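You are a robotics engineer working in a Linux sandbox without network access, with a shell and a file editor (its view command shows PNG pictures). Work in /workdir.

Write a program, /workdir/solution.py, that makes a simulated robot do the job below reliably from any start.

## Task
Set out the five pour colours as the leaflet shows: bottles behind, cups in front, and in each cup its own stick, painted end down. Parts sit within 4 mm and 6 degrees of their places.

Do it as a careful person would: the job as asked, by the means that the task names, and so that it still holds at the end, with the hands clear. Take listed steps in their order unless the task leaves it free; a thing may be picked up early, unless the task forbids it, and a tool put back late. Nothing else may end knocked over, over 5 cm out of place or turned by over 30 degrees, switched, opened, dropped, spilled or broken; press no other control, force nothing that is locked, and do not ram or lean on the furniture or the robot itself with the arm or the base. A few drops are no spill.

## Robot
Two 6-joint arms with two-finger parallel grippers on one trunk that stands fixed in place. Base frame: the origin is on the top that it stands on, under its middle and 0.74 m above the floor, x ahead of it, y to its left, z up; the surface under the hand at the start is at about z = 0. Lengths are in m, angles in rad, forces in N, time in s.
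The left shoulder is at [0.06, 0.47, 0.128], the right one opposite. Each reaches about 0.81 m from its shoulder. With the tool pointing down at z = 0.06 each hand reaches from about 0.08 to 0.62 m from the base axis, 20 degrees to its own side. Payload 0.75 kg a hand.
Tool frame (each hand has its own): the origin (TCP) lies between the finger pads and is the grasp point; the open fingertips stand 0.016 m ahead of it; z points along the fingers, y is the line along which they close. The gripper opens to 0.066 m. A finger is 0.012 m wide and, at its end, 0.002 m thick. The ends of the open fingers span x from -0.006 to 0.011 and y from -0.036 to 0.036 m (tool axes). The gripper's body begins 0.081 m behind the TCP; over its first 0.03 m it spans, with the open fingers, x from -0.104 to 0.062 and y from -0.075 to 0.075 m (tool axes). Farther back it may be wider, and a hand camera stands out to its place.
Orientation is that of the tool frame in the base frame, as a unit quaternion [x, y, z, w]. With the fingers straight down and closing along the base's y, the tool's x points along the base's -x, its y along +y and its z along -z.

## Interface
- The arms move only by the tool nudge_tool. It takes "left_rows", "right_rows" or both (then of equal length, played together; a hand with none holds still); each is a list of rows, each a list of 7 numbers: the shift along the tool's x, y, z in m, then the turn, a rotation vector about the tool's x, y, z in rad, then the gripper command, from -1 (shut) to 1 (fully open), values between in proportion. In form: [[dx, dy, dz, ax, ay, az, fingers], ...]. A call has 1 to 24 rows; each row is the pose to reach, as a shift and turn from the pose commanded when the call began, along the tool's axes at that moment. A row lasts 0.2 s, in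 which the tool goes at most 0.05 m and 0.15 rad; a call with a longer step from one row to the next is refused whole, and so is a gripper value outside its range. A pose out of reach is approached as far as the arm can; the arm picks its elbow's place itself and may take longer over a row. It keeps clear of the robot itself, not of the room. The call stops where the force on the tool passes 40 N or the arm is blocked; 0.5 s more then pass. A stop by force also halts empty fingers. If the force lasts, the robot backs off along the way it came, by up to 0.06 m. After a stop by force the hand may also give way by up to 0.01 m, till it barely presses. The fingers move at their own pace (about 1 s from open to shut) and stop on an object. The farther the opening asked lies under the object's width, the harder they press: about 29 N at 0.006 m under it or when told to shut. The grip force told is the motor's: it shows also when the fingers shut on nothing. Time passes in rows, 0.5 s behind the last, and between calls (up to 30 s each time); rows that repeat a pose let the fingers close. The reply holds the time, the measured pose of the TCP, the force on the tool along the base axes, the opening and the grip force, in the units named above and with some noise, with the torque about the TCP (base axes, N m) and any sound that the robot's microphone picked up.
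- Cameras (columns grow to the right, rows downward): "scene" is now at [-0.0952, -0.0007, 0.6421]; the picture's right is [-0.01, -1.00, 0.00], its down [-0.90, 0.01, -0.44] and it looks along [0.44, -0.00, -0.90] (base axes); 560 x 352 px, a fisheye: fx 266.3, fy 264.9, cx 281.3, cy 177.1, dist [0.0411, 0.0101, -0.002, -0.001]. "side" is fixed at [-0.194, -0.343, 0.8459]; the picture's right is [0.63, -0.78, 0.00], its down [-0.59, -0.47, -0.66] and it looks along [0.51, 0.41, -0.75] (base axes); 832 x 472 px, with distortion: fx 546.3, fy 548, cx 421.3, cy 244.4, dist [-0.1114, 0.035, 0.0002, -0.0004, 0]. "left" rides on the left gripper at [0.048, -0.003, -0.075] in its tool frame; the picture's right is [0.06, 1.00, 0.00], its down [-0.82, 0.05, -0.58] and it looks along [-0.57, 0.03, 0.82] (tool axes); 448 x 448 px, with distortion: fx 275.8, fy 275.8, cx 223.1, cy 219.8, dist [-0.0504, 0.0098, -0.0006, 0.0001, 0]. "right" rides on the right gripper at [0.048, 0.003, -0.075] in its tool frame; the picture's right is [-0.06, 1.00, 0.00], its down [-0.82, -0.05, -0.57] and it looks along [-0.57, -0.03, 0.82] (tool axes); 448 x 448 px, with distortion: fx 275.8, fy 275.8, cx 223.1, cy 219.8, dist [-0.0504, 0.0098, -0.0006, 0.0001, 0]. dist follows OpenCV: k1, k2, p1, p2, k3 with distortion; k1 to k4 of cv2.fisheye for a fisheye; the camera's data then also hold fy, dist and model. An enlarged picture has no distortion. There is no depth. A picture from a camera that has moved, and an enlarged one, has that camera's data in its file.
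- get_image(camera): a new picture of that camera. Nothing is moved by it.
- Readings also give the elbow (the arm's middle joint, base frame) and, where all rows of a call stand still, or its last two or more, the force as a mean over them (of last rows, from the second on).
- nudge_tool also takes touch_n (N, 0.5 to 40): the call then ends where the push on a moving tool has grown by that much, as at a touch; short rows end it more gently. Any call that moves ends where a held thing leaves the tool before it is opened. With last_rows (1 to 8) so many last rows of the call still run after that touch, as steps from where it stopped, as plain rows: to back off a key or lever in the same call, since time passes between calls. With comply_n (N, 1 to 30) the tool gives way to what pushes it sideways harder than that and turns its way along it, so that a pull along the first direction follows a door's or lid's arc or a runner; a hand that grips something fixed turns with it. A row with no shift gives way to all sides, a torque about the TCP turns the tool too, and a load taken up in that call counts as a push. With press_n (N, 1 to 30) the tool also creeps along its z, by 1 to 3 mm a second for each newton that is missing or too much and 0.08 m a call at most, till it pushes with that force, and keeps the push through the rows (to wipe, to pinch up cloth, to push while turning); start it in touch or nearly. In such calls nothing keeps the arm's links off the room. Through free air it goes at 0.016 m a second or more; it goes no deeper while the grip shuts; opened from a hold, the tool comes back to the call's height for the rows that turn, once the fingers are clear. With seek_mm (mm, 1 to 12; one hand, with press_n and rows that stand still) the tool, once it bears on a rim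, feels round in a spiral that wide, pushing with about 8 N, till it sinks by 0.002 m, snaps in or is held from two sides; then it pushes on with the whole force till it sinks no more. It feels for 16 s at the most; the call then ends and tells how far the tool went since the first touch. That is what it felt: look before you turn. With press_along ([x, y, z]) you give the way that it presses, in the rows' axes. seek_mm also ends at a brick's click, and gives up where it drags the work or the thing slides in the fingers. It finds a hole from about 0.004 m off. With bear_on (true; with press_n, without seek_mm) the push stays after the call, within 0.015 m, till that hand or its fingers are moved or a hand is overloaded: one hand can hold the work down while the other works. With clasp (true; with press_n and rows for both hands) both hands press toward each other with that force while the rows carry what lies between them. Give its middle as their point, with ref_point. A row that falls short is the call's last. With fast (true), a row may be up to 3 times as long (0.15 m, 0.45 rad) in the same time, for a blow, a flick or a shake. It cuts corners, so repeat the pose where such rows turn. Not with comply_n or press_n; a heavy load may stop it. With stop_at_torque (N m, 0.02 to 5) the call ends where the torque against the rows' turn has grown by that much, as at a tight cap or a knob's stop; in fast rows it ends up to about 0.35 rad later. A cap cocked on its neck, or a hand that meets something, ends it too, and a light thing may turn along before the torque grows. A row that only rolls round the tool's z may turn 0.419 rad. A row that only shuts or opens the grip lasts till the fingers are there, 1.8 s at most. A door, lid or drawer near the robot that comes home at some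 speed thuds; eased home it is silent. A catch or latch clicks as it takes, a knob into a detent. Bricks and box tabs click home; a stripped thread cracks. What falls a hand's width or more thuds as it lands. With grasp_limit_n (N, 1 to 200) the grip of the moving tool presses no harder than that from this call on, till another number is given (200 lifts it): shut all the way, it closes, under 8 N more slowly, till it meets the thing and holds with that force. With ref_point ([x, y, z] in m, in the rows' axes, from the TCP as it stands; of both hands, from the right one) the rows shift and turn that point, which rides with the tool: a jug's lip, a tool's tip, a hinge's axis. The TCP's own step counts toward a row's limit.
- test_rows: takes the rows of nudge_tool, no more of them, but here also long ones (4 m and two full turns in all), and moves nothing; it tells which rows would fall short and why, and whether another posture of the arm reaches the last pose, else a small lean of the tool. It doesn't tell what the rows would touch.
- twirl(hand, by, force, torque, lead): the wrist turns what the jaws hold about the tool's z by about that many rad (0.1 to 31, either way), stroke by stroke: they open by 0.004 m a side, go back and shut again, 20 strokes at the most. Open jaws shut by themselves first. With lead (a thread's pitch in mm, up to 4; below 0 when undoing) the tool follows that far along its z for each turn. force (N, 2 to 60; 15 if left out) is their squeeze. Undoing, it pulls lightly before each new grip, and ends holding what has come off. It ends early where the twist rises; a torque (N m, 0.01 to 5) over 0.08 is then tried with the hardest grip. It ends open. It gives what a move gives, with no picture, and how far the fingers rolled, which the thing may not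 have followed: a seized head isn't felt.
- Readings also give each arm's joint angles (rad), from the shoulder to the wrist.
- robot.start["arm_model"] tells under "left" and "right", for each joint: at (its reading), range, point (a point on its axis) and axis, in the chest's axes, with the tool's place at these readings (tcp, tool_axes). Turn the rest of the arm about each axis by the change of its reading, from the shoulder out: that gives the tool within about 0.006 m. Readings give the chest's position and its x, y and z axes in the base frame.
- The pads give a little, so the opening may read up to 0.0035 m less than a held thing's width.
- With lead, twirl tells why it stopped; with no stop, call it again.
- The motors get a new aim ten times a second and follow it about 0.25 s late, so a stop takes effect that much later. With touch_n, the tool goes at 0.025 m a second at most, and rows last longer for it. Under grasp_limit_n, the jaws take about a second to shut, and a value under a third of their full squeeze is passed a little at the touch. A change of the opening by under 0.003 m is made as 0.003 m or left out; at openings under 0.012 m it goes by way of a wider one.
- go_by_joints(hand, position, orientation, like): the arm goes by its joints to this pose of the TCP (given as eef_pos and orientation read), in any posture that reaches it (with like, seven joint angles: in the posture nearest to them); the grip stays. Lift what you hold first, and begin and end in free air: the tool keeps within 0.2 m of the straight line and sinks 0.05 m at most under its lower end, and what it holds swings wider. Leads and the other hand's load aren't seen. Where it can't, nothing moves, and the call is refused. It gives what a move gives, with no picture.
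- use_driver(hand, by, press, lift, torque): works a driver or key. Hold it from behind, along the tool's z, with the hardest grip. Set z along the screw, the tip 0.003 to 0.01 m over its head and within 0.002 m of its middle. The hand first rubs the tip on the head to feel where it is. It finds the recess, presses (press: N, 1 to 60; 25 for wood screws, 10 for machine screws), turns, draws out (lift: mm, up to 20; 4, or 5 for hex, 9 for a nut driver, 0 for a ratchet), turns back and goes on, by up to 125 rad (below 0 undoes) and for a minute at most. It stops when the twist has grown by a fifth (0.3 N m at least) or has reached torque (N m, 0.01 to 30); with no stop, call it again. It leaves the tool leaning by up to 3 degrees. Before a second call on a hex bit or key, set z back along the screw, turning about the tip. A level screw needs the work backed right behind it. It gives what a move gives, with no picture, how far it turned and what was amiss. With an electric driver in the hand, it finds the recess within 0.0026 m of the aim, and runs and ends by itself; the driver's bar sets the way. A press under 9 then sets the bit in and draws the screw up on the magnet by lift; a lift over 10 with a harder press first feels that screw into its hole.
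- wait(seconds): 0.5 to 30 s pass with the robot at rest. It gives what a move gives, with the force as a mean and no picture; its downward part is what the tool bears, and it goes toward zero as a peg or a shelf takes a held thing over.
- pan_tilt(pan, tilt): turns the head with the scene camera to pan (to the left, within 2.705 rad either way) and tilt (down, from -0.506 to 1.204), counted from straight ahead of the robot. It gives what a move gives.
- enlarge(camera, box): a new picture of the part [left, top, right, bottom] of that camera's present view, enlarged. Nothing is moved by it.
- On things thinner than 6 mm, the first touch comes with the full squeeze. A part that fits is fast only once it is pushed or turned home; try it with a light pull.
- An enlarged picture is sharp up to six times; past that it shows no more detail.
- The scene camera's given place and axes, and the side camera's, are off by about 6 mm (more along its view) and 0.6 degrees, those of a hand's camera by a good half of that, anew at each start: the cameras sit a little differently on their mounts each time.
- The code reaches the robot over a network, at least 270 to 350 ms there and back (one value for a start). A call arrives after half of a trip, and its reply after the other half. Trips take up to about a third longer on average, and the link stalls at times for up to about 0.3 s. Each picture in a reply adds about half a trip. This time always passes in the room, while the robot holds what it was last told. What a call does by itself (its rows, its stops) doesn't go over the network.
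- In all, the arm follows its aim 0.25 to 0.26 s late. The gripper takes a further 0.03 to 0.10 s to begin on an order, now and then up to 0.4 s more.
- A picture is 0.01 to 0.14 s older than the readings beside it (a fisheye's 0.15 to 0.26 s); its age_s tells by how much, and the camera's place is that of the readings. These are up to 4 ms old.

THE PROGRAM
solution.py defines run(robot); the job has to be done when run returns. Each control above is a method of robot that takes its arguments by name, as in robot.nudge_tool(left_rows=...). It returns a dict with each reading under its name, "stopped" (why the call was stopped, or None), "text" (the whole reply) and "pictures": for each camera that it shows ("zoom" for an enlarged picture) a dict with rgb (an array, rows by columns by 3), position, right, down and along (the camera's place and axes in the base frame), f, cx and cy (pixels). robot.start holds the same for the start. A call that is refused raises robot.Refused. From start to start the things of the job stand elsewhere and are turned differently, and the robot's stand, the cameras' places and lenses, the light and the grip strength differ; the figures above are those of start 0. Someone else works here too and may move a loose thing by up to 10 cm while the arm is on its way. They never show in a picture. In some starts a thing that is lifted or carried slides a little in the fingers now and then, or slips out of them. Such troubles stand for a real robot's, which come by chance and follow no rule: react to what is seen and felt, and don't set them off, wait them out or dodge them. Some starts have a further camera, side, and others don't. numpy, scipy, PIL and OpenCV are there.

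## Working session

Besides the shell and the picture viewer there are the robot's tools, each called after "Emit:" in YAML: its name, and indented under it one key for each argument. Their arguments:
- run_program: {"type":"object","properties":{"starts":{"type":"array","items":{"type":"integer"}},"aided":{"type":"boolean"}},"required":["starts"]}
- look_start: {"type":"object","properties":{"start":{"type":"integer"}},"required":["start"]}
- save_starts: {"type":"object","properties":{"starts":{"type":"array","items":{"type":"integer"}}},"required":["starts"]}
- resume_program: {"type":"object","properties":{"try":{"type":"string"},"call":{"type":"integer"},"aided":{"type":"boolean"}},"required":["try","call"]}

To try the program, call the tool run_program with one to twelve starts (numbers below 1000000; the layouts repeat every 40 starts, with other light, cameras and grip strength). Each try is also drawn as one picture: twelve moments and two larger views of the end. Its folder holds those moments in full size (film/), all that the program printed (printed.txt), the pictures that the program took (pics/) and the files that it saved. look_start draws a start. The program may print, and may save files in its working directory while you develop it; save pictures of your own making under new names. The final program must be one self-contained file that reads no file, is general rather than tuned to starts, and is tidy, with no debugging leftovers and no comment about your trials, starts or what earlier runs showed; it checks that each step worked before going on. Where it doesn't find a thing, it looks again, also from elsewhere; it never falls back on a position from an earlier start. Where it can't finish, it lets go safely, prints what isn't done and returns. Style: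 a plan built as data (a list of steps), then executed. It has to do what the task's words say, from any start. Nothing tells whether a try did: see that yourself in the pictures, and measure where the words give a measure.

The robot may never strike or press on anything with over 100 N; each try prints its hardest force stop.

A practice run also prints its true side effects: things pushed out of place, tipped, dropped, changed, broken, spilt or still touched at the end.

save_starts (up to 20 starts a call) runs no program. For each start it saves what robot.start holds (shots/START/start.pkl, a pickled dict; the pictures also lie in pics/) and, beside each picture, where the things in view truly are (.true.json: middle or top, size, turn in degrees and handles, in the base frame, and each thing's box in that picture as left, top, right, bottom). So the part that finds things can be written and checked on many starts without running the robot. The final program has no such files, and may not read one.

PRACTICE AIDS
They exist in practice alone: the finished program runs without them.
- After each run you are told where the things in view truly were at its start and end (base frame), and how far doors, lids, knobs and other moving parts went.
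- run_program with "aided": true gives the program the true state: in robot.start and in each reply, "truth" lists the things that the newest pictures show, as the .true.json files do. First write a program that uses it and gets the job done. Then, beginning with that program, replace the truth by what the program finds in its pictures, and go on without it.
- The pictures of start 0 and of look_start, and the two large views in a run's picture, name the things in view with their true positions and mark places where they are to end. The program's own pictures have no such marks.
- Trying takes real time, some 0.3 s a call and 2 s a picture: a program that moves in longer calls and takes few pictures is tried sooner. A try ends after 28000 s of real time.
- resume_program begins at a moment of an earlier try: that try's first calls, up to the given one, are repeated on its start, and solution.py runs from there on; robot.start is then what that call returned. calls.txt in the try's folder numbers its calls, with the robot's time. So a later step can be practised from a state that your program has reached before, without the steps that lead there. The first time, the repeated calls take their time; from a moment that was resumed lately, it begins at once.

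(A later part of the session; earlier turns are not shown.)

```bash
cd /workdir/dev; cat src/10_base.py src/20_view.py src/30_shapes.py
```

```text
"""Sets out the five pour colours on the tray as the leaflet shows: bottles, then cups, then sticks.

The head camera finds the tray, the leaflet and the things. The tray's rings then serve as a
calibration target for both arms, and every grasp and set-down is aimed by the hand's own camera.
What one arm cannot bring to its place is passed to the other: bottles and cups by way of the
table, sticks from hand to hand.
"""
import heapq
import itertools
from collections import namedtuple

import cv2
import numpy as np
from scipy.optimize import least_squares, linear_sum_assignment
from scipy.spatial.distance import cdist
from scipy.spatial.transform import Rotation

# A paint's tints as hue (degrees), its tolerance and least saturation; the two channels whose contrast shows it.
Paint = namedtuple("Paint", "tints channels")
PAINTS = {
    "copper": Paint([(13, 9, 0.26)], (0, 1)),
    "teal": Paint([(190, 22, 0.22)], (1, 0)),
    "violet": Paint([(261, 22, 0.22)], (2, 1)),
    "berry": Paint([(338, 14, 0.30)], (0, 1)),
    "gold": Paint([(38, 6, 0.57), (28, 7, 0.86)], (1, 2)),
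}

# The tray: x to the back, y to the left, origin on the table under its middle.
PITCH, BOARD_TOP, BOARD_HALF = 0.08, 0.012, (0.067, 0.205)
Ring = namedtuple("Ring", "x inner outer top")
RINGS = {"bottle": Ring(0.036, 0.0185, 0.0218, 0.040), "cup": Ring(-0.036, 0.0251, 0.0285, 0.034)}

# The things: origin at the foot, z along the axis; a stick's x is the normal of its face.
BOTTLE_R, BOTTLE_H, BOTTLE_HEEL, SHOULDER = 0.016, 0.104, 0.002, 0.0793
LABEL_FROM, LABEL_TO, CAP_R, CAP_FROM = 0.0105, 0.0507, 0.013, 0.0842
CUP_FOOT_R, CUP_TOP_R, CUP_RIM_R, CUP_BEAD, CUP_H, CUP_PAINT = 0.020, 0.028, 0.0295, 0.0011, 0.0693, 0.052
STICK_L, STICK_W, STICK_T, STICK_PAINT = 0.114, 0.014, 0.002, 0.062
PAINT_LEVELS = {"bottle": (0.008, 0.065), "cup": (0.028,), "stick": (0.03, 0.045)}
STICK_FOOT_Z, STICK_REST, STICK_LEAN = 0.0044, np.array([0, 0.0222, CUP_H]), np.radians(26)
RACK_TOP, RACK_FLOOR, RACK_HALF = 0.030, 0.006, (0.022, 0.105)

# The gripper, in tool axes: the middle of a pad, and the corners that the hand's camera sees of an open finger.
FULL_OPEN, PAD_X = 0.066, 0.003
FINGER_CORNERS = [(0.0083, 0.033, 0.017), (-0.0018, 0.033, 0.017), (0.0109, 0.045, -0.001), (-0.0137, 0.036, -0.019)]
FINGER_SLICES = [0.017, 0.007, -0.005, -0.019, -0.037, -0.058, -0.08]
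GRIPPER_BOXES = [((-0.023, -0.077, -0.105), (0.023, 0.077, -0.077)), ((-0.042, -0.026, -0.14), (0.029, 0.026, -0.083)),
                 ((-0.113, -0.026, -0.14), (-0.04, 0.026, -0.087)), ((0.022, -0.015, -0.093), (0.064, 0.015, -0.067))]

# The leaflet: origin in the middle of its foot edge. Its pictures show the five places from left to right,
# between the given spots (to the left, up the card).
CARD_HALF, CARD_LENGTH, CARD_LEAN = 0.21, 0.302, np.radians(29.5)
CARD_PLAN = ((-0.0742, 0.047), (-0.1962, 0.0885))
CARD_ROWS = [((-0.0885, 0.059), (-0.1835, 0.059)), ((-0.0885, 0.213), (-0.176, 0.2005)),
             ((0.0395, 0.221), (-0.0475, 0.208)), ((0.044, 0.076), (-0.042, 0.063))]

X, Y, Z = np.eye(3)


class Trouble(Exception):
    """A step did not work out; the message says what was seen or felt."""


# ---------------------------------------------------------------- geometry

def turn(vector):
    return cv2.Rodrigues(np.asarray(vector, float))[0]


def turn_of(R):
    return Rotation.from_matrix(R).as_rotvec()


def about(axis, angles):
    """Rotations about one axis by any number of angles."""
    K, angles = np.cross(np.eye(3), axis), np.asarray(angles, float)[..., None, None]
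    return np.eye(3) + np.sin(angles) * K + (1 - np.cos(angles)) * (K @ K)


def pose(position=(0, 0, 0), R=np.eye(3)):
    T = np.zeros(np.broadcast_shapes(np.shape(position)[:-1], R.shape[:-2]) + (4, 4))
    T[..., :3, :3], T[..., :3, 3], T[..., 3, 3] = R, position, 1
    return T


def inv(T):
    return np.linalg.inv(T)


def apply(T, points):
    """One pose applied to any array of points, or many poses to a list of points."""
    moved = np.asarray(points, float) @ np.swapaxes(T[..., :3, :3], -1, -2)
    return moved + (T[:3, 3] if T.ndim == 2 else T[..., None, :3, 3])


def shifted(T, shift):
    return pose(T[..., :3, 3] + shift, T[..., :3, :3])


def twist(six):
    return pose(six[:3], turn(six[3:]))


def offset(A, B):
    """The shift and the turn, in base axes, that lead from pose A to pose B."""
    return np.concatenate([B[..., :3, 3] - A[..., :3, 3], turn_of((B @ inv(A))[..., :3, :3])], -1)


def between(A, B, share):
    d = offset(A, B) * share
    return pose(A[:3, 3] + d[:3], turn(d[3:]) @ A[:3, :3])


def norm(v):
    return np.linalg.norm(v, axis=-1)


def unit(v):
    return v / (norm(v)[..., None] + 1e-12)


def wrap(angle):
    return (angle + np.pi) % (2 * np.pi) - np.pi


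def swing(a, b):
    """The least rotation that takes direction a to direction b."""
    axis = np.cross(a, b)
    return turn(unit(axis) * np.arctan2(norm(axis), np.dot(a, b)))


def lean_of(T):
    return np.arccos(np.clip(T[..., 2, 2], -1, 1))


def grid(*axes):
    return np.stack(np.meshgrid(*axes, indexing="ij"), -1).reshape(-1, len(axes))


def steps(half, step):
    n = int(np.ceil(half / step - 1e-9))
    return np.arange(-n, n + 1) * step


def circle(z, radius, n=24):
    a = np.arange(n) * 2 * np.pi / n
    return np.stack([radius * np.cos(a), radius * np.sin(a), np.full(n, z)], 1)


# A box or an upright cylinder in the axes T; a cylinder with a wall is a tube.
Solid = namedtuple("Solid", "T half radius wall", defaults=[0.0])


def box(T, centre, half):
    return Solid(T @ pose(centre), np.array(half), 0.0)


def cylinder(T, low, high, radius):
    return Solid(T @ pose([0, 0, (low + high) / 2]), np.array([0, 0, (high - low) / 2]), radius)


def distance(points, solids):
    """Signed distance of points to the nearest solid, for distances up to 0.1 m."""
    flat = points.reshape(-1, 3).astype(np.float32)
    nearest = np.full(len(flat), 0.1, np.float32)
    low, high = flat.min(0), flat.max(0)
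    for T, half, radius, wall in solids:
        if norm(np.clip(T[:3, 3], low, high) - T[:3, 3]) > norm(half) + radius + 0.1:
            continue
        T, half = T.astype(np.float32), half.astype(np.float32)
        x, y, z = np.abs(T[:3, :3].T @ (flat - T[:3, 3]).T) - half[:, None]
        across = np.hypot(np.maximum(x, 0), np.maximum(y, 0)) + np.minimum(np.maximum(x, y), 0) - radius
        across = np.maximum(across, -across - wall) if wall else across
        outside = np.hypot(np.maximum(across, 0), np.maximum(z, 0))
        nearest = np.minimum(nearest, outside + np.minimum(np.maximum(across, z), 0))
    return nearest.reshape(points.shape[:-1])
# ---------------------------------------------------------------- pictures

def sample(image, uv):
    flat = uv.reshape(-1, 2).astype(np.float32)
    padded = np.concatenate([flat, np.zeros((1024 - len(flat) % 1024, 2), np.float32)]).reshape(-1, 1024, 2)
    values = cv2.remap(image, padded, None, cv2.INTER_LINEAR, borderMode=cv2.BORDER_REPLICATE)
    return values.reshape((-1,) + image.shape[2:])[:len(flat)].reshape(uv.shape[:-1] + image.shape[2:])


def ramp(value, middle, width):
    return np.clip(0.5 + (value - middle) / width, 0, 1)


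def camera_pose(picture):
    u, _, vt = np.linalg.svd(np.array([picture["right"], picture["down"], picture["along"]], float).T)
    return pose(picture["position"], u @ vt)


class View:
    """A picture with its lens and pose, white-balanced so that the table is grey 1."""

    def __init__(self, picture, T, white=None):
        self.T = T
        self.f = np.array([picture["f"], picture.get("fy", picture["f"])], float)
        self.c = np.array([picture["cx"], picture["cy"]], float)
        self.lens, self.k = picture.get("model"), picture.get("dist")
        raw = np.asarray(picture["rgb"], np.float32)
        self.size = np.array(raw.shape[1::-1])
        self.white = self.table_colour(raw, white)
        self.rgb = raw / self.white
        self.maps = {}

    @property
    def eye(self):
        return self.T[:3, 3]

    def table_colour(self, raw, otherwise):
        uv = grid(np.arange(4, self.size[0], 8), np.arange(4, self.size[1], 8))
        ray = self.ray(uv)
        spot = self.eye - ray * self.eye[2] / np.minimum(ray[:, 2:], -1e-3)
        colours = raw[uv[:, 1], uv[:, 0]]
        grey = (colours.max(1) > 90) & (colours.min(1) > 0.76 * colours.max(1))
        table = grey & (abs(spot[:, 0] - 0.3) < 0.27) & (abs(spot[:, 1]) < 0.6)
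        if table.sum() > 200:
            return np.median(colours[table], 0)
        if otherwise is not None:
            return otherwise
        return np.median(colours[grey] if grey.any() else colours + 1, 0)

    def bend(self, xy):
        r2, k = (xy ** 2).sum(-1, keepdims=True), self.k
        if self.lens == "fisheye":
            r = np.sqrt(r2) + 1e-12
            t = np.arctan(r)
            return xy / r * t * (1 + k[0] * t ** 2 + k[1] * t ** 4 + k[2] * t ** 6 + k[3] * t ** 8)
        if self.lens is None:
            return xy
        r2, x, y = np.minimum(r2, 3), xy[..., :1], xy[..., 1:]
        skew = [2 * k[2] * x * y + k[3] * (r2 + 2 * x * x), k[2] * (r2 + 2 * y * y) + 2 * k[3] * x * y]
        return xy * (1 + k[0] * r2 + k[1] * r2 ** 2 + k[4] * r2 ** 3) + np.concatenate(skew, -1)

    def px(self, points):
        local = (np.asarray(points, float) - self.eye) @ self.T[:3, :3]
        return self.bend(local[..., :2] / np.maximum(local[..., 2:], 2e-3)) * self.f + self.c

    def ray(self, uv):
        bent = (np.asarray(uv, float) - self.c) / self.f
        xy = bent
        for _ in range(12 if self.lens else 0):
            xy = xy + bent - self.bend(xy)
        return np.concatenate([xy, np.ones_like(xy[..., :1])], -1) @ self.T[:3, :3].T

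    def on_level(self, uv, z):
        ray = self.ray(uv)
        return self.eye + ray * (z - self.eye[2]) / np.minimum(ray[..., 2:], -1e-3)

    def holds(self, uv, margin=3):
        return ((uv >= margin) & (uv <= self.size - 1 - margin)).all(-1)

    def scale(self, point):
        """Pixels to the metre at that point."""
        return self.f[0] / max((point - self.eye) @ self.T[:3, 2], 0.03)

    def map(self, name):
        if name not in self.maps:
            self.maps[name] = self.make_map(name)
        return self.maps[name]

    def make_map(self, name):
        if name == "soft":
            return cv2.GaussianBlur(self.rgb, (0, 0), 0.7)
        soft = self.map("soft")
        if name == "hsv":
            return cv2.cvtColor(soft, cv2.COLOR_RGB2HSV)
        if name == "light":
            return np.log((soft.min(2) + soft.mean(2)) / 2 + 0.13)
        if name == "any":
            return np.log(soft + 0.13) * 0.6
        if name == "dim":
            return -self.map("light")
        if name == "shade":
            return -np.minimum(soft.max(2), 0.7)
        if name == "warm":
            return (soft[..., 0] - soft[..., 2]) / (soft[..., 0] + soft[..., 2] + 0.1)
        if name == "robot":
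            dark = (soft.max(2) < 0.42) & (np.ptp(soft, axis=2) < 0.06)
            dark = cv2.morphologyEx(dark.astype(np.float32), cv2.MORPH_OPEN, np.ones((3, 3)))
            return cv2.dilate(cv2.morphologyEx(dark, cv2.MORPH_CLOSE, np.ones((7, 7))), np.ones((5, 5)))
        high, low = PAINTS[name].channels
        return (soft[..., high] - soft[..., low]) / (soft[..., high] + soft[..., low] + 0.1)

    def tint(self, hue, tolerance, least):
        h, s, v = self.map("hsv").transpose(2, 0, 1)
        near = 1 - ramp(abs((h - hue + 180) % 360 - 180), tolerance, 4)
        return near * ramp(s, least, 0.1) * ramp(s * v, 0.07, 0.04)

    def paint(self, colour):
        """How surely each pixel shows that paint."""
        if ("paint", colour) not in self.maps:
            self.maps["paint", colour] = np.max([self.tint(*tint) for tint in PAINTS[colour].tints], 0)
        return self.maps["paint", colour]

    def ridges(self, width):
        """Bright bands up to that many pixels wide."""
        size = int(2 * width + 5) | 1
        kernel = cv2.getStructuringElement(cv2.MORPH_ELLIPSE, (size, size))
        return np.minimum(cv2.morphologyEx(self.map("light"), cv2.MORPH_TOPHAT, kernel), 0.3) * (1 - self.map("robot"))


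# ---------------------------------------------------------------- fitting outlines to edges

# Points of an outline, its direction there, and the way across it in which the named map falls.
Edge = namedtuple("Edge", "points along across map")


class Fit(namedtuple("Fit", "T information matched visible")):
    @property
    def share(self):
        return self.matched / max(self.visible, 1)


def hoop(z, radius, name, across, eye=None, side=0, n=48):
    """A circle round the axis; across is (outward, upward); side keeps the near (1) or far (-1) part."""
    points = circle(z, radius, n)
    outward = circle(0, 1, n)
    keep = np.ones(n, bool) if not side else side * (outward @ eye - radius) > 0
    return Edge(points[keep], np.cross(Z, outward)[keep], (across[0] * outward + across[1] * Z)[keep], name)


def bead(z, radius, thickness, eye):
    """Both borders of a round-edged rim as seen from the eye."""
    middle = hoop(z, radius, "any", (1, 0))
    across = unit(np.cross(middle.along, eye - middle.points))
    return [middle._replace(points=middle.points + side * thickness * across, across=side * across) for side in (-1, 1)]


def line(start, end, across, name, n=10):
    points = np.linspace(start, end, n)
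    return Edge(points, np.tile(unit(points[-1] - points[0]), (n, 1)), np.tile(across, (n, 1)), name)


def thickened(edge, thickness, eye):
    """The edge of a plate that is thick along x, moved to the face on which it bounds the plate as seen from the eye."""
    behind = np.sign(((eye - edge.points) * edge.across).sum(1) * eye[0])
    return edge._replace(points=edge.points - np.outer(behind, X) * thickness / 2)


def flanks(low, high, name, eye, n=10):
    """The two lines that bound a cone from (z, radius) low to high, as seen from the eye."""
    slope = (high[1] - low[1]) / (high[0] - low[0])
    cosine = (low[1] + slope * (eye[2] - low[0])) / max(norm(eye[:2]), 1e-6)
    if abs(cosine) > 0.9:
        return []
    outward = [turn(Z * (np.arctan2(eye[1], eye[0]) + side * np.arccos(cosine))) @ X for side in (-1, 1)]
    return [line(o * low[1] + Z * low[0], o * high[1] + Z * high[0], o, name, n) for o in outward]


def unblocked(points, eye, solids):
    if not solids or not len(points):
        return np.ones(len(points), bool)
    way = eye - points
    along = np.minimum(np.geomspace(0.004, 0.2, 26), 0.8 * norm(way)[:, None])
    return distance(points[:, None] + along[..., None] * unit(way)[:, None], solids).min(1) > 0


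def project_outline(view, outline, T, solids):
    """The outline's visible points: model points, pixels, image normals and the names of their maps."""
    edges = outline(apply(inv(T), view.eye))
    points, along, across = (np.concatenate([edge[i] for edge in edges]) for i in range(3))
    names = np.concatenate([[edge.map] * len(edge.points) for edge in edges])
    uv = view.px(apply(T, points))
    normal = unit(view.px(apply(T, points + 1e-4 * along)) - uv)[:, ::-1] * [1, -1]
    normal *= np.sign(((view.px(apply(T, points + 1e-4 * across)) - uv) * normal).sum(1, keepdims=True))
    seen = view.holds(uv, 4) & ((sample(view.map("robot"), uv) < 0.2) | np.isin(names, ["any", "dim", "shade"]))
    seen[seen] = unblocked(apply(T, points[seen]), view.eye, solids)
    return points[seen], uv[seen], normal[seen], names[seen]


def fall(view, names, uv, normal, span=0.6):
    """How fast each point's map falls along its normal; uv may hold several places for each point."""
    rate = np.zeros(uv.shape[:-1])
    for name in set(names):
        own = names == name
        step = normal[own, None] * span
        change = sample(view.map(name), uv[own] - step) - sample(view.map(name), uv[own] + step)
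        rate[own] = norm(change) if name == "any" else change
    return rate * view.holds(uv)


def snap(view, outline, guesses, solids=(), span=0.6):
    """The guess at which the outline best lies on edges; the middle one is taken to show what is in sight."""
    points, _, normal, names = project_outline(view, outline, guesses[len(guesses) // 2], solids)
    if len(points) < 8:
        return guesses[len(guesses) // 2]
    uv = view.px(apply(guesses, points)).swapaxes(0, 1)
    return guesses[np.clip(fall(view, names, uv, normal, span), -0.03 * span, 0.1 * span).sum(0).argmax()]


def fit_outline(view, outline, T, frame, spread, solids=(), reaches=(3, 2, 1.5)):
    """Moves the outline onto the picture's edges; spread is the prior's, as shift and turn about frame."""
    start, six, prior = T, np.zeros(6), np.diag(1 / np.square(spread))
    for reach in reaches:
        points, uv, normal, names = project_outline(view, outline, T, solids)
        if len(points) < 8:
            return Fit(T, prior, 0, len(points))
        across = steps(reach + 0.25, 0.25)
        places = uv[:, None] + across[:, None] * normal[:, None]
        beside = normal[:, None, ::-1] * [1, -1]
        rate = sum(fall(view, names, places + side * beside, normal) for side in (-1, 0, 1)) / 3
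        peak = rate[:, 1:-1].argmax(1) + 1
        before, top, after = (rate[np.arange(len(peak)), peak + i] for i in (-1, 0, 1))
        found = uv + normal * (across[peak] + (before - after) / (8 * (before - 2 * top + after) - 1e-9))[:, None]
        strength = np.clip(top / 0.05, 0, 1) ** 2 * (top > 0.012) * (top >= before) * (top >= after)
        found[strength == 0] = uv[strength == 0]

        def miss(motion):
            return ((view.px(apply(frame @ twist(motion) @ inv(frame) @ start, points)) - found) * normal).sum(1)

        for _ in range(4):
            misses = miss(six)
            J = np.stack([(miss(six + d) - misses) / 1e-6 for d in np.eye(6) * 1e-6], 1)
            weight = strength / (1 + (3 * misses / reach) ** 2) * min(1, 40 / (strength.sum() + 1e-6)) / 0.3 ** 2
            information = J.T @ (weight[:, None] * J) + prior
            six = six - np.linalg.solve(information, J.T @ (weight * misses) + prior @ six)
        T = frame @ twist(six) @ inv(frame) @ start
    return Fit(T, information, int(((abs(miss(six)) < 0.9) & (strength > 0)).sum()), len(points))
# ---------------------------------------------------------------- shapes

def socket_centre(kind, column):
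    """In the tray's axes; column 0 is the leftmost."""
    return np.array([RINGS[kind].x, (2 - column) * PITCH, BOARD_TOP])


def tray_outline(_eye):
    edges = []
    for (kind, ring), column in itertools.product(RINGS.items(), range(5)):
        for radius, way in ((ring.inner, -1), (ring.outer, 1)):
            edge = hoop(ring.top - BOARD_TOP, radius, "light", (way, 0), n=36)
            edges.append(edge._replace(points=edge.points + socket_centre(kind, column)))
    return edges


def ring_middles():
    return np.concatenate([circle(ring.top - BOARD_TOP, (ring.inner + ring.outer) / 2, 14) + socket_centre(kind, column)
                           for kind, ring in RINGS.items() for column in range(5)])


def tray_solids(tray, hollow=False):
    rings = [cylinder(tray @ pose(socket_centre(kind, column)), 0, ring.top - BOARD_TOP, ring.outer)
             ._replace(wall=hollow * (ring.outer - ring.inner))
             for kind, ring in RINGS.items() for column in range(5)]
    return rings + [box(tray, Z * BOARD_TOP / 2, [*BOARD_HALF, BOARD_TOP / 2])]


def best_on_rings(view, guesses, rings):
    """The guess of the tray's pose that puts these points of its rings on bright bands."""
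    width = 0.0035 * view.scale(guesses[len(guesses) // 2][:3, 3])
    bands = cv2.GaussianBlur(view.ridges(min(width, 9)), (0, 0), 2) - 0.05 * (1 - view.map("robot"))
    scores = []
    for part in np.array_split(guesses, len(guesses) // 2000 + 1):
        uv = view.px(apply(part, rings))
        scores.append((sample(bands, uv) * view.holds(uv)).sum(1))
    return guesses[np.concatenate(scores).argmax()]


def on_card(spots):
    spots = np.asarray(spots, float)
    return 0.004 * Z + spots[..., :1] * Y + spots[..., 1:] * (turn(Y * CARD_LEAN) @ Z)


def card_outline(_eye):
    edges = []
    for ((left, low), (right, high)), way in ((((CARD_HALF, 0.003), (-CARD_HALF, CARD_LENGTH)), 1), (CARD_PLAN, -1)):
        corners = on_card([(left, low), (right, low), (right, high), (left, high)])
        for start, end in zip(corners, np.roll(corners, -1, 0)):
            outward = unit((start + end) / 2 - corners.mean(0))
            edges.append(line(start + (end - start) / 20, end - (end - start) / 20, way * outward, "light", 9))
    return edges


def card_solids(card):
    leaning = box(card @ pose(R=turn(Y * CARD_LEAN)), [0.03, 0, CARD_LENGTH / 2], [0.03, CARD_HALF, CARD_LENGTH / 2])
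    return [leaning, box(card, [0.16, 0, 0.13], [0.04, CARD_HALF, 0.13])]


def finger_outline(_eye):
    """The edges round the open fingertips as the hand's camera sees them, in tool axes."""
    edges = []
    for side in (-1, 1):
        near, far, top, under = np.array(FINGER_CORNERS) * [1, side, 1]
        edges += [line(near + 0.1 * (top - near), top, X, "shade", 14),
                  line(near + 0.2 * (far - near), near + 0.8 * (far - near), -side * Y, "shade", 8),
                  line(far + 0.1 * (under - far), under, -side * Y, "shade", 14)]
    return edges


def cup_radius(z):
    return CUP_FOOT_R + (CUP_TOP_R - CUP_FOOT_R) * z / CUP_H


def leaning_stick(lean=STICK_LEAN):
    """A stick's pose in its cup as the leaflet draws it: resting on the rim to the left, face up."""
    R = about(X, -lean) @ about(Z, np.pi / 2)
    return pose(STICK_REST - R[..., 2] / R[..., 2, 2:] * (CUP_H - STICK_FOOT_Z), R)


def stick_corners(low, high):
    return grid([-STICK_T / 2, STICK_T / 2], [-STICK_W / 2, STICK_W / 2], [low, high])


class Thing:
    """A bottle, cup or stick: its shape, its colour and where it was last seen."""

    def __init__(self, kind, colour):
        self.kind, self.colour, self.T = kind, colour, None

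    def __str__(self):
        return f"the {self.colour} {self.kind}"

    def solids(self, T=None):
        T = self.T if T is None else T
        if self.kind == "bottle":
            return [cylinder(T, 0, CAP_FROM, BOTTLE_R), cylinder(T, CAP_FROM, BOTTLE_H, CAP_R)]
        if self.kind == "cup":
            return [cylinder(T, 0, CUP_H / 2, cup_radius(CUP_H / 2)), cylinder(T, CUP_H / 2, CUP_H, CUP_RIM_R)]
        return [box(T, [0, 0, STICK_L / 2], [STICK_T / 2, STICK_W / 2, STICK_L / 2])]

    def spheres(self):
        """Rows of centre and radius that fill the thing, in its own axes."""
        if self.kind == "stick":
            return grid([0], [-0.004, 0.004], np.linspace(0.003, STICK_L - 0.003, 15), [0.003])
        levels = ([(z, BOTTLE_R) for z in (0.005, 0.03, 0.055, 0.08)] if self.kind == "bottle"
                  else [(z, cup_radius(z) + 0.001) for z in (0.005, 0.025, 0.045, 0.065)])
        return np.concatenate([np.c_[circle(z, r - 0.005, 8), np.full(8, 0.005)] for z, r in levels])

    def patches(self):
        """Convex parts from foot to top, each with 1 if painted, 0 if not, and None if it may be either."""
        def part(low, high):
            return np.concatenate([circle(*low, 16), circle(*high, 16)])

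        if self.kind == "bottle":
            return [(part((0, BOTTLE_R), (LABEL_FROM, BOTTLE_R)), 1),
                    (part((LABEL_FROM, BOTTLE_R), (LABEL_TO, BOTTLE_R)), 0),
                    (part((LABEL_TO, BOTTLE_R), (SHOULDER, BOTTLE_R)), 1),
                    (part((CAP_FROM, CAP_R), (BOTTLE_H, CAP_R)), 0)]
        if self.kind == "cup":
            return [(part((0, CUP_FOOT_R), (CUP_PAINT, cup_radius(CUP_PAINT))), 1)]
        return [(stick_corners(0, RACK_TOP - RACK_FLOOR), None), (stick_corners(RACK_TOP - RACK_FLOOR, STICK_PAINT), 1)]

    def outline(self, eye):
        paint = self.colour
        if self.kind == "bottle":
            if eye[2] - BOTTLE_H > 0.3 * norm(eye[:2]):
                top = [hoop(SHOULDER, BOTTLE_R, paint, (1, 0), eye, -1),
                       hoop(BOTTLE_H - 0.0005, CAP_R, "dim", (1, 0), eye, -1)]
            else:
                top = [hoop(BOTTLE_H - 0.0005, CAP_R, "any", (0, 1), eye, 1),
                       *flanks((CAP_FROM + 0.002, CAP_R), (BOTTLE_H - 0.002, CAP_R), "any", eye, 6)]
            return [*top, hoop(BOTTLE_HEEL, BOTTLE_R, paint, (0, -1), eye, 1),
                    hoop(LABEL_FROM, BOTTLE_R, "light", (0, -1), eye, 1),
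                    hoop(LABEL_TO, BOTTLE_R, "light", (0, 1), eye, 1),
                    hoop(CAP_FROM, CAP_R, paint, (0, 1), eye, 1),
                    *flanks((LABEL_FROM + 0.002, BOTTLE_R), (LABEL_TO - 0.002, BOTTLE_R), "warm", eye),
                    *flanks((LABEL_TO + 0.002, BOTTLE_R), (SHOULDER - 0.002, BOTTLE_R), paint, eye)]
        if self.kind == "cup":
            sides = flanks((0.004, cup_radius(0.004)), (0.04, cup_radius(0.04)), "any", eye, 5)
            foot = [hoop(0.001, CUP_FOOT_R, name, (1, 0), eye, 1) for name in (paint, "light") if sides]
            return bead(CUP_H, CUP_RIM_R - CUP_BEAD, CUP_BEAD, eye) + sides + foot
        edges = []
        for side in (-1, 1):
            y = side * STICK_W / 2
            edges += [line([0, y, 0.008], [0, y, STICK_PAINT - 0.008], side * Y, "any", 16),
                      line([0, y, STICK_PAINT + 0.008], [0, y, STICK_L - 0.008], side * Y, "any", 12)]
        outward = np.array([[0, np.cos(a), np.sin(a)] for a in np.linspace(0.4, np.pi - 0.4, 9)])
        top, tip = outward * STICK_W / 2 + Z * (STICK_L - STICK_W / 2), (Z - outward) * STICK_W / 2
        edges += [Edge(top, np.cross(X, outward), outward, "any"), Edge(tip, np.cross(X, outward), -outward, "any")]
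        return [thickened(edge, STICK_T, eye) for edge in edges]

    def lying(self):
        """Its pose when it lies on the table with its top toward x."""
        if self.kind == "cup":
            taper = np.arctan2(CUP_RIM_R - CUP_FOOT_R, CUP_H)
            return pose(Z * CUP_FOOT_R * np.cos(taper), turn(Y * (np.pi / 2 - taper)))
        return pose(Z * (BOTTLE_R if self.kind == "bottle" else STICK_T / 2), turn(Y * np.pi / 2))

    def own_blockers(self, T):
        """The cap hides part of a bottle's own outline."""
        return [cylinder(T, CAP_FROM + 0.002, BOTTLE_H - 0.001, CAP_R - 0.0005)] if self.kind == "bottle" else []


def silhouettes(view, solids):
    """0 in the pixels that these solids cover, else 1."""
    mask = np.ones(view.size[::-1], np.float32)
    for T, half, radius, _ in solids:
        if 0.04 < (T[:3, 3] - view.eye) @ view.T[:3, 2]:
            shell = (grid(*np.c_[-half, half])[:, None] + circle(0, radius, 12)).reshape(-1, 3)
            hull = cv2.convexHull(view.px(apply(T, shell)).astype(np.float32))[:, 0]
            cv2.fillConvexPoly(mask, np.round(np.clip(hull, -4000, 4000)).astype(np.int32), 0.0)
    return mask


def uncovered(view, solids, point):
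    """Marks the pixels in which neither the robot nor one of these solids stands before that point."""
    nearer = [solid for solid in solids if norm(solid.T[:3, 3] - view.eye) < norm(point - view.eye)]
    return (1 - view.map("robot")) * silhouettes(view, nearer)


def likeness(view, thing, T, mask, paint=None):
    """Overlap (0 to 1) of the thing's paint, were it at T, with that paint in the picture; and the share in sight."""
    patches = thing.patches()[::1 if apply(inv(T), view.eye)[2] > 0.05 else -1]
    hulls = [(cv2.convexHull(view.px(apply(T, points)).astype(np.float32))[:, 0], kind) for points, kind in patches]
    corners = np.concatenate([hull for hull, _ in hulls])
    border = 0.008 * view.scale(T[:3, 3])
    low, high = np.floor(corners.min(0) - border).astype(int), np.ceil(corners.max(0) + border).astype(int)
    start, end = np.maximum(low, 0), np.minimum(high, view.size)
    if (end <= start).any() or (high - low).max() > 2 * view.size.max():
        return 0.0, 0.0
    drawn = np.zeros((high - low)[::-1], np.uint8)
    for hull, kind in hulls:
        cv2.fillConvexPoly(drawn, np.round((hull - low) * 16).astype(np.int32), 2 if kind is None else kind, shift=4)
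    whole = (drawn == 1).sum()
    drawn = drawn[start[1] - low[1]:end[1] - low[1], start[0] - low[0]:end[0] - low[0]]
    window = np.s_[start[1]:end[1], start[0]:end[0]]
    paint, painted = (view.paint(thing.colour) if paint is None else paint)[window], drawn == 1
    counts = (drawn < 2) * np.maximum(mask[window], paint)
    union = (counts * np.maximum(paint, painted)).sum()
    return (counts * paint * painted).sum() / (union + 0.1 * whole + 1), (counts * painted).sum() / (whole + 1)
```

```bash
cd /workdir/dev; cat src/40_kinematics.py src/50_arm.py
```

```text
# ---------------------------------------------------------------- the arms' build

SHOULDERS = {"left": np.array([0.06, 0.47, 0.128]), "right": np.array([0.06, -0.47, 0.128])}
UPPER_ARM, FOREARM, HAND = np.array([0.05955, 0, 0.3]), 0.3, 0.1998
TOOL_AXES = np.array([[0, 0, 1.0], [0, 1, 0], [-1, 0, 0]])
DOWN = np.diag([-1.0, 1, -1])
JOINT_RANGES = np.array([[-2.4, -1.7, 0.45, -2.3, 0.3, -2.85], [2.4, 1.12, 2.95, 2.3, 2.08, 2.85]])
JOINT_LEVERS = np.array([0.5, 0.5, 0.4, 0.25, 0.25, 0.2])


def chain(side, q):
    """Elbow, wrist and the tool's pose, for any number of postures."""
    upper = about(Z, q[..., 0]) @ about(Y, q[..., 1])
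    fore = upper @ about(Y, q[..., 2] - np.pi / 2)
    hand = fore @ about(X, q[..., 3]) @ about(Y, q[..., 4]) @ about(X, q[..., 5])
    elbow = SHOULDERS[side] + upper @ UPPER_ARM
    wrist = elbow + FOREARM * fore[..., 0]
    return elbow, wrist, pose(wrist + HAND * hand[..., 0], hand @ TOOL_AXES)


def posture(side, T):
    """The joint angles, elbow up, for any number of tool poses; out of reach, the elbow comes out straight."""
    x, y, z = np.moveaxis(T[..., :3, 3] - HAND * T[..., :3, 2] - SHOULDERS[side], -1, 0)
    upper, crook = norm(UPPER_ARM), np.arctan2(UPPER_ARM[0], UPPER_ARM[2])
    bend = np.arccos(np.clip((x * x + y * y + z * z - upper ** 2 - FOREARM ** 2) / (2 * upper * FOREARM), -1, 1))
    waist, elbow = np.arctan2(y, x), bend + crook
    shoulder = np.arctan2(np.hypot(x, y), z) - np.arctan2(FOREARM * np.sin(bend), upper + FOREARM * np.cos(bend)) - crook
    W = about(Y, np.pi / 2 - shoulder - elbow) @ about(Z, -waist) @ T[..., :3, :3] @ TOOL_AXES.T
    wrist = [np.arctan2(W[..., 1, 0], -W[..., 2, 0]), np.arccos(np.clip(W[..., 0, 0], -1, 1)),
             np.arctan2(W[..., 0, 1], W[..., 0, 2])]
    return np.stack([waist, shoulder, elbow, *wrist], -1)


def leeway(q):
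    """How far each posture is from the ends of the joints' ranges; negative beyond them."""
    return np.minimum(q - JOINT_RANGES[0], JOINT_RANGES[1] - q).min(-1)


def joint_line(a, b, step):
    n = int(np.ceil(norm((b - a) * JOINT_LEVERS) / step)) + 1
    return np.linspace(a, b, n + 1)[1:]


def finger_solids(T, opening):
    solids = []
    for side, (tip, root) in itertools.product((-1, 1), zip(FINGER_SLICES, FINGER_SLICES[1:])):
        back = FINGER_SLICES[0] - (tip + root) / 2
        width, thickness = min(0.0052 + 0.31 * back, 0.026), min(0.0015 + 0.18 * back, 0.013)
        centre = [PAD_X, side * (opening / 2 + thickness), (tip + root) / 2]
        solids.append(box(T, centre, [width, thickness, (tip - root) / 2]))
    return solids


def gripper_solids(T, opening):
    body = [box(T, (np.array(low) + high) / 2, (np.array(high) - low) / 2) for low, high in GRIPPER_BOXES]
    return finger_solids(T, opening) + body


def filling(solids):
    """Rows of centre and radius of spheres that fill these boxes."""
    rows = []
    for T, half, *_ in solids:
        radius = min(0.012, half.min())
        counts = np.ceil(2 * (half - radius) / max(1.6 * radius, 0.006)).astype(int) + 1
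        centres = grid(*(np.linspace(-h, h, n) for h, n in zip(half - radius, counts)))
        rows.append(np.c_[apply(T, centres), np.full(len(centres), radius + 0.0005)])
    return np.concatenate(rows)


def hand_spheres(opening):
    return np.r_[filling(gripper_solids(np.eye(4), opening)), grid([0], [0], [-0.16, -0.2], [0.038])]


def rod(start, end, radius):
    return cylinder(pose(start, swing(Z, unit(end - start))), -radius / 2, norm(end - start) + radius / 2, radius)


def plinth(side):
    T = pose(SHOULDERS[side] * [1, 1, 0])
    return [cylinder(T, 0, 0.025, 0.108), cylinder(T, 0, 0.16, 0.07)]


def guard_gap(side, T):
    """How far the hand, at its reading T, is from where the robot stops it short of the arm's own plinth."""
    points = apply(T, [[0, -0.03, -0.05], [0, 0.03, -0.05], [0, 0, -0.15], [0, 0, -0.2]]) - SHOULDERS[side] * [1, 1, 0]
    points[..., 2] -= np.clip(points[..., 2], 0, 0.08)
    return norm(points).min(-1) - 0.142
# ---------------------------------------------------------------- an arm

# Spread of the faults that set the true tool off its reading: base pose, joint zeros, tool pose.
FAULT_SPREAD = np.array([12, 12, 8, 10, 10, 15, 12, 12, 12, 60, 60, 60, 1.5, 1.5, 3, 5, 5, 5]) * 1e-3
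Sighting = namedtuple("Sighting", "q camera covariance")


def slack(side, q):
    """Command less reading at which each joint comes to rest in that posture, going down and going up."""
    elbow, wrist, T = chain(side, q)
    lever = norm((elbow / 4 + wrist / 2 + T[:3, 3] / 4 - SHOULDERS[side])[:2])
    return np.array([[-2.3, 1.5 - 85 * lever, -16, -3, -3, -2.8], [2.4, 3.1 - 20 * lever, -3, 2, 1.5, 2.8]]) * 1e-3


class Arm:
    """Moves in true poses: it learns its faults from sightings of the tray and leads its joints by their slack."""

    def __init__(self, robot, side):
        self.robot, self.side = robot, side
        self.faults, self.sightings, self.mishaps = np.zeros(18), [], []
        self.opening, self.load, self.hold, self.how = FULL_OPEN, None, None, None
        self.note(robot.start)
        self.command, self.anchored, self.white = self.reading, False, None
        self.mount = inv(self.reading) @ camera_pose(robot.start["pictures"][side])

    def note(self, reply):
        R = Rotation.from_quat(reply[f"{self.side}_orientation"]).as_matrix()
        self.reading = pose(reply[f"{self.side}_eef_pos"], R)
        self.q = posture(self.side, self.reading)
        self.width = reply[f"{self.side}_grip_width"]

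    def pose_at(self, q, faults=None):
        base, zeros, tool = np.split(self.faults if faults is None else faults, 3)
        return twist(base) @ chain(self.side, q + zeros)[2] @ twist(tool)

    def joints_for(self, T):
        base, zeros, tool = np.split(self.faults, 3)
        return posture(self.side, inv(twist(base)) @ T @ inv(twist(tool))) - zeros

    @property
    def T(self):
        return self.pose_at(self.q)

    def solids(self, loaded=True):
        (elbow, wrist, _), T = chain(self.side, self.q), self.T
        links = [rod(SHOULDERS[self.side], elbow, 0.05), rod(elbow, wrist, 0.035), cylinder(T, -0.23, -0.135, 0.037)]
        return links + gripper_solids(T, self.width) + (self.load.solids(T @ self.hold) if self.load and loaded else [])

    def spheres(self):
        """The hand and what it holds, in tool axes."""
        parts = [hand_spheres(max(self.width, self.opening))]
        if self.load:
            held = self.load.spheres()
            parts.append(np.c_[apply(self.hold, held[:, :3]), held[:, 3]])
        return np.concatenate(parts)

    def clearance(self, q, spheres, solids):
        """The gap that hand and forearm keep in each of these postures."""
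        elbow, wrist, reading = chain(self.side, q)
        forearm = np.linspace(elbow, wrist, 7, axis=-2)
        hand = distance(apply(self.pose_at(q), spheres[:, :3]), solids + plinth(self.side)) - spheres[:, 3]
        return np.min([hand.min(-1), distance(forearm, solids).min(-1) - 0.04, guard_gap(self.side, reading)], 0)

    # ---- moving

    def anchor(self):
        """Rows count from the commanded pose, which is known again after a move by joints."""
        T = chain(self.side, self.q + slack(self.side, self.q).mean(0))[2]
        try:
            self.note(self.robot.go_by_joints(hand=self.side, position=T[:3, 3].tolist(),
                                              orientation=Rotation.from_matrix(T[:3, :3]).as_quat().tolist()))
            self.command, self.anchored = T, True
        except self.robot.Refused:
            pass

    def send(self, commands, **options):
        poses = [self.command]
        for T in commands:
            start, step = poses[-1], offset(poses[-1], T)
            parts = int(max(norm(step[:3]) / 0.048, norm(step[3:]) / 0.125)) + 1
            poses += [between(start, T, (i + 1) / parts) for i in range(parts)]
        for batch in np.array_split(np.array(poses[1:]), (len(poses) + 14) // 16):
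            local = inv(self.command) @ batch
            fingers = np.full(len(batch), np.clip(2 * self.opening / FULL_OPEN - 1, -1, 1))
            rows = np.c_[local[:, :3, 3], turn_of(local[:, :3, :3]), fingers]
            reply = self.robot.nudge_tool(**{f"{self.side}_rows": rows.tolist()}, **options)
            self.note(reply)
            self.command = batch[-1]
            if reply["stopped"] or "out of reach" in reply["text"]:
                self.command, self.anchored = self.reading, False
                raise Trouble(f"the {self.side} arm stopped: {reply['stopped'] or 'the pose is out of its reach'}")

    def follow(self, path):
        """Goes through these postures, with each joint's command ahead of it by its slack."""
        if not self.anchored:
            self.anchor()
        at, aim, aims = self.q, posture(self.side, self.command), []
        for goal in path:
            down, up = slack(self.side, goal)
            moving, lead = abs(goal - at) > 0.0004, np.where(goal > at, up, down)
            if not aims:
                aims.append(np.where(moving, at + lead, aim))
            at, aim = np.where(moving, goal, at), np.where(moving, goal + lead, aim)
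            aims.append(aim)
        self.send(chain(self.side, np.array(aims + [aim]))[2])
        self.anchored = self.anchored and norm((self.q - path[-1]) * JOINT_LEVERS) < 0.008

    def glide(self, *poses):
        """Goes from one pose to the next in straight lines."""
        way = []
        for start, end in zip([self.T, *poses], poses):
            gap = offset(start, end)
            n = int(max(norm(gap[:3]) / 0.007, norm(gap[3:]) / 0.06)) + 1
            way += [between(start, end, (i + 1) / n) for i in range(n)]
        path = self.joints_for(np.array(way))
        if leeway(path).min() < min(-0.1, leeway(self.q) - 0.01):
            raise Trouble(f"the {self.side} arm is at the end of its reach")
        self.follow(path)

    def miss(self, T, point=np.zeros(3)):
        """How far that point of the tool is from where T would have it."""
        return apply(T, point) - apply(self.T, point)

    def settle(self, T, onward, tolerance, point=np.zeros(3)):
        """Takes up what is left of the miss; along the direction onward, twice the tolerance will do."""
        goal = aim = self.joints_for(T)
        for _ in range(3):
            miss = self.miss(T, point)
            if norm(np.cross(miss, unit(onward))) < tolerance and norm(miss) < 2 * tolerance:
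                return
            aim = aim + (goal - self.q) / 3
            self.follow([aim])

    def set_fingers(self, opening, **options):
        self.opening = opening
        self.send([self.command], **options)

    def pinch(self, down, squeeze):
        """Feels along that direction till the fingertips bear lightly, and shuts them there."""
        feel = dict(press_n=4, press_along=(down @ self.command[:3, :3]).tolist())
        self.send([self.command] * 6, **feel)
        self.set_fingers(0, grasp_limit_n=squeeze)
        self.anchored = False

    # ---- seeing

    def look(self):
        view = View(self.robot.get_image(camera=self.side)["pictures"][self.side], self.T @ self.mount, self.white)
        self.white = view.white
        return view

    def find_fingers(self, view):
        """Sets the camera's mount by the open fingertips in its picture."""
        view.T = self.mount
        shifts = grid(steps(0.013, 0.0006), steps(0.013, 0.0006), steps(0.018, 0.002)) @ self.mount[:3, :3].T
        T = snap(view, finger_outline, pose(shifts), span=1.5)
        fit = fit_outline(view, finger_outline, T, pose(view.eye), [0.005] * 3 + [0.006] * 3, reaches=(8, 5, 3, 2, 1.5))
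        if fit.share > 0.85:
            self.mount = inv(fit.T) @ self.mount
        view.T = self.T @ self.mount
        return fit.share > 0.85

    def learn(self, view, tray, solids):
        """Refits the arm's faults with this picture of the tray; tells whether the tray was recognised."""
        doubt = [0.2, 0.06, 0.04, 0.03, 0.016][min(len(self.sightings), 4)]
        hand = pose(self.T[:3, 3])
        swings = Rotation.from_rotvec(grid(*[steps(doubt, min(doubt / 4, 0.016))] * 3)).as_matrix()
        guesses = hand @ pose(R=swings) @ inv(hand) @ tray
        rings = ring_middles()
        rings = rings[unblocked(apply(tray, rings), view.eye, solids)]
        fit = fit_outline(view, tray_outline, best_on_rings(view, guesses, rings), hand,
                          [0.01] * 3 + [0.04] * 3, solids, reaches=(7, 5, 3, 2, 1.5))
        if fit.matched < 70 or fit.share < 0.55:
            return False
        self.sightings.append(Sighting(self.q, tray @ inv(fit.T) @ view.T, inv(fit.information)))
        q, cameras, covariances = (np.array(column) for column in zip(*self.sightings))
        noise = np.diag(np.square([0.0005] * 3 + [0.002] * 3)) * np.r_[np.ones(len(q) - 1), 0.04][:, None, None]
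        weights = inv(np.linalg.cholesky(covariances + noise))

        def misses(scaled):
            gaps = offset(self.pose_at(q, scaled * FAULT_SPREAD), cameras @ inv(self.mount))
            return np.r_[(weights @ gaps[..., None]).ravel(), scaled]

        self.faults = least_squares(misses, self.faults / FAULT_SPREAD, loss="soft_l1", f_scale=2.5).x * FAULT_SPREAD
        view.T = self.T @ self.mount
        return True
```

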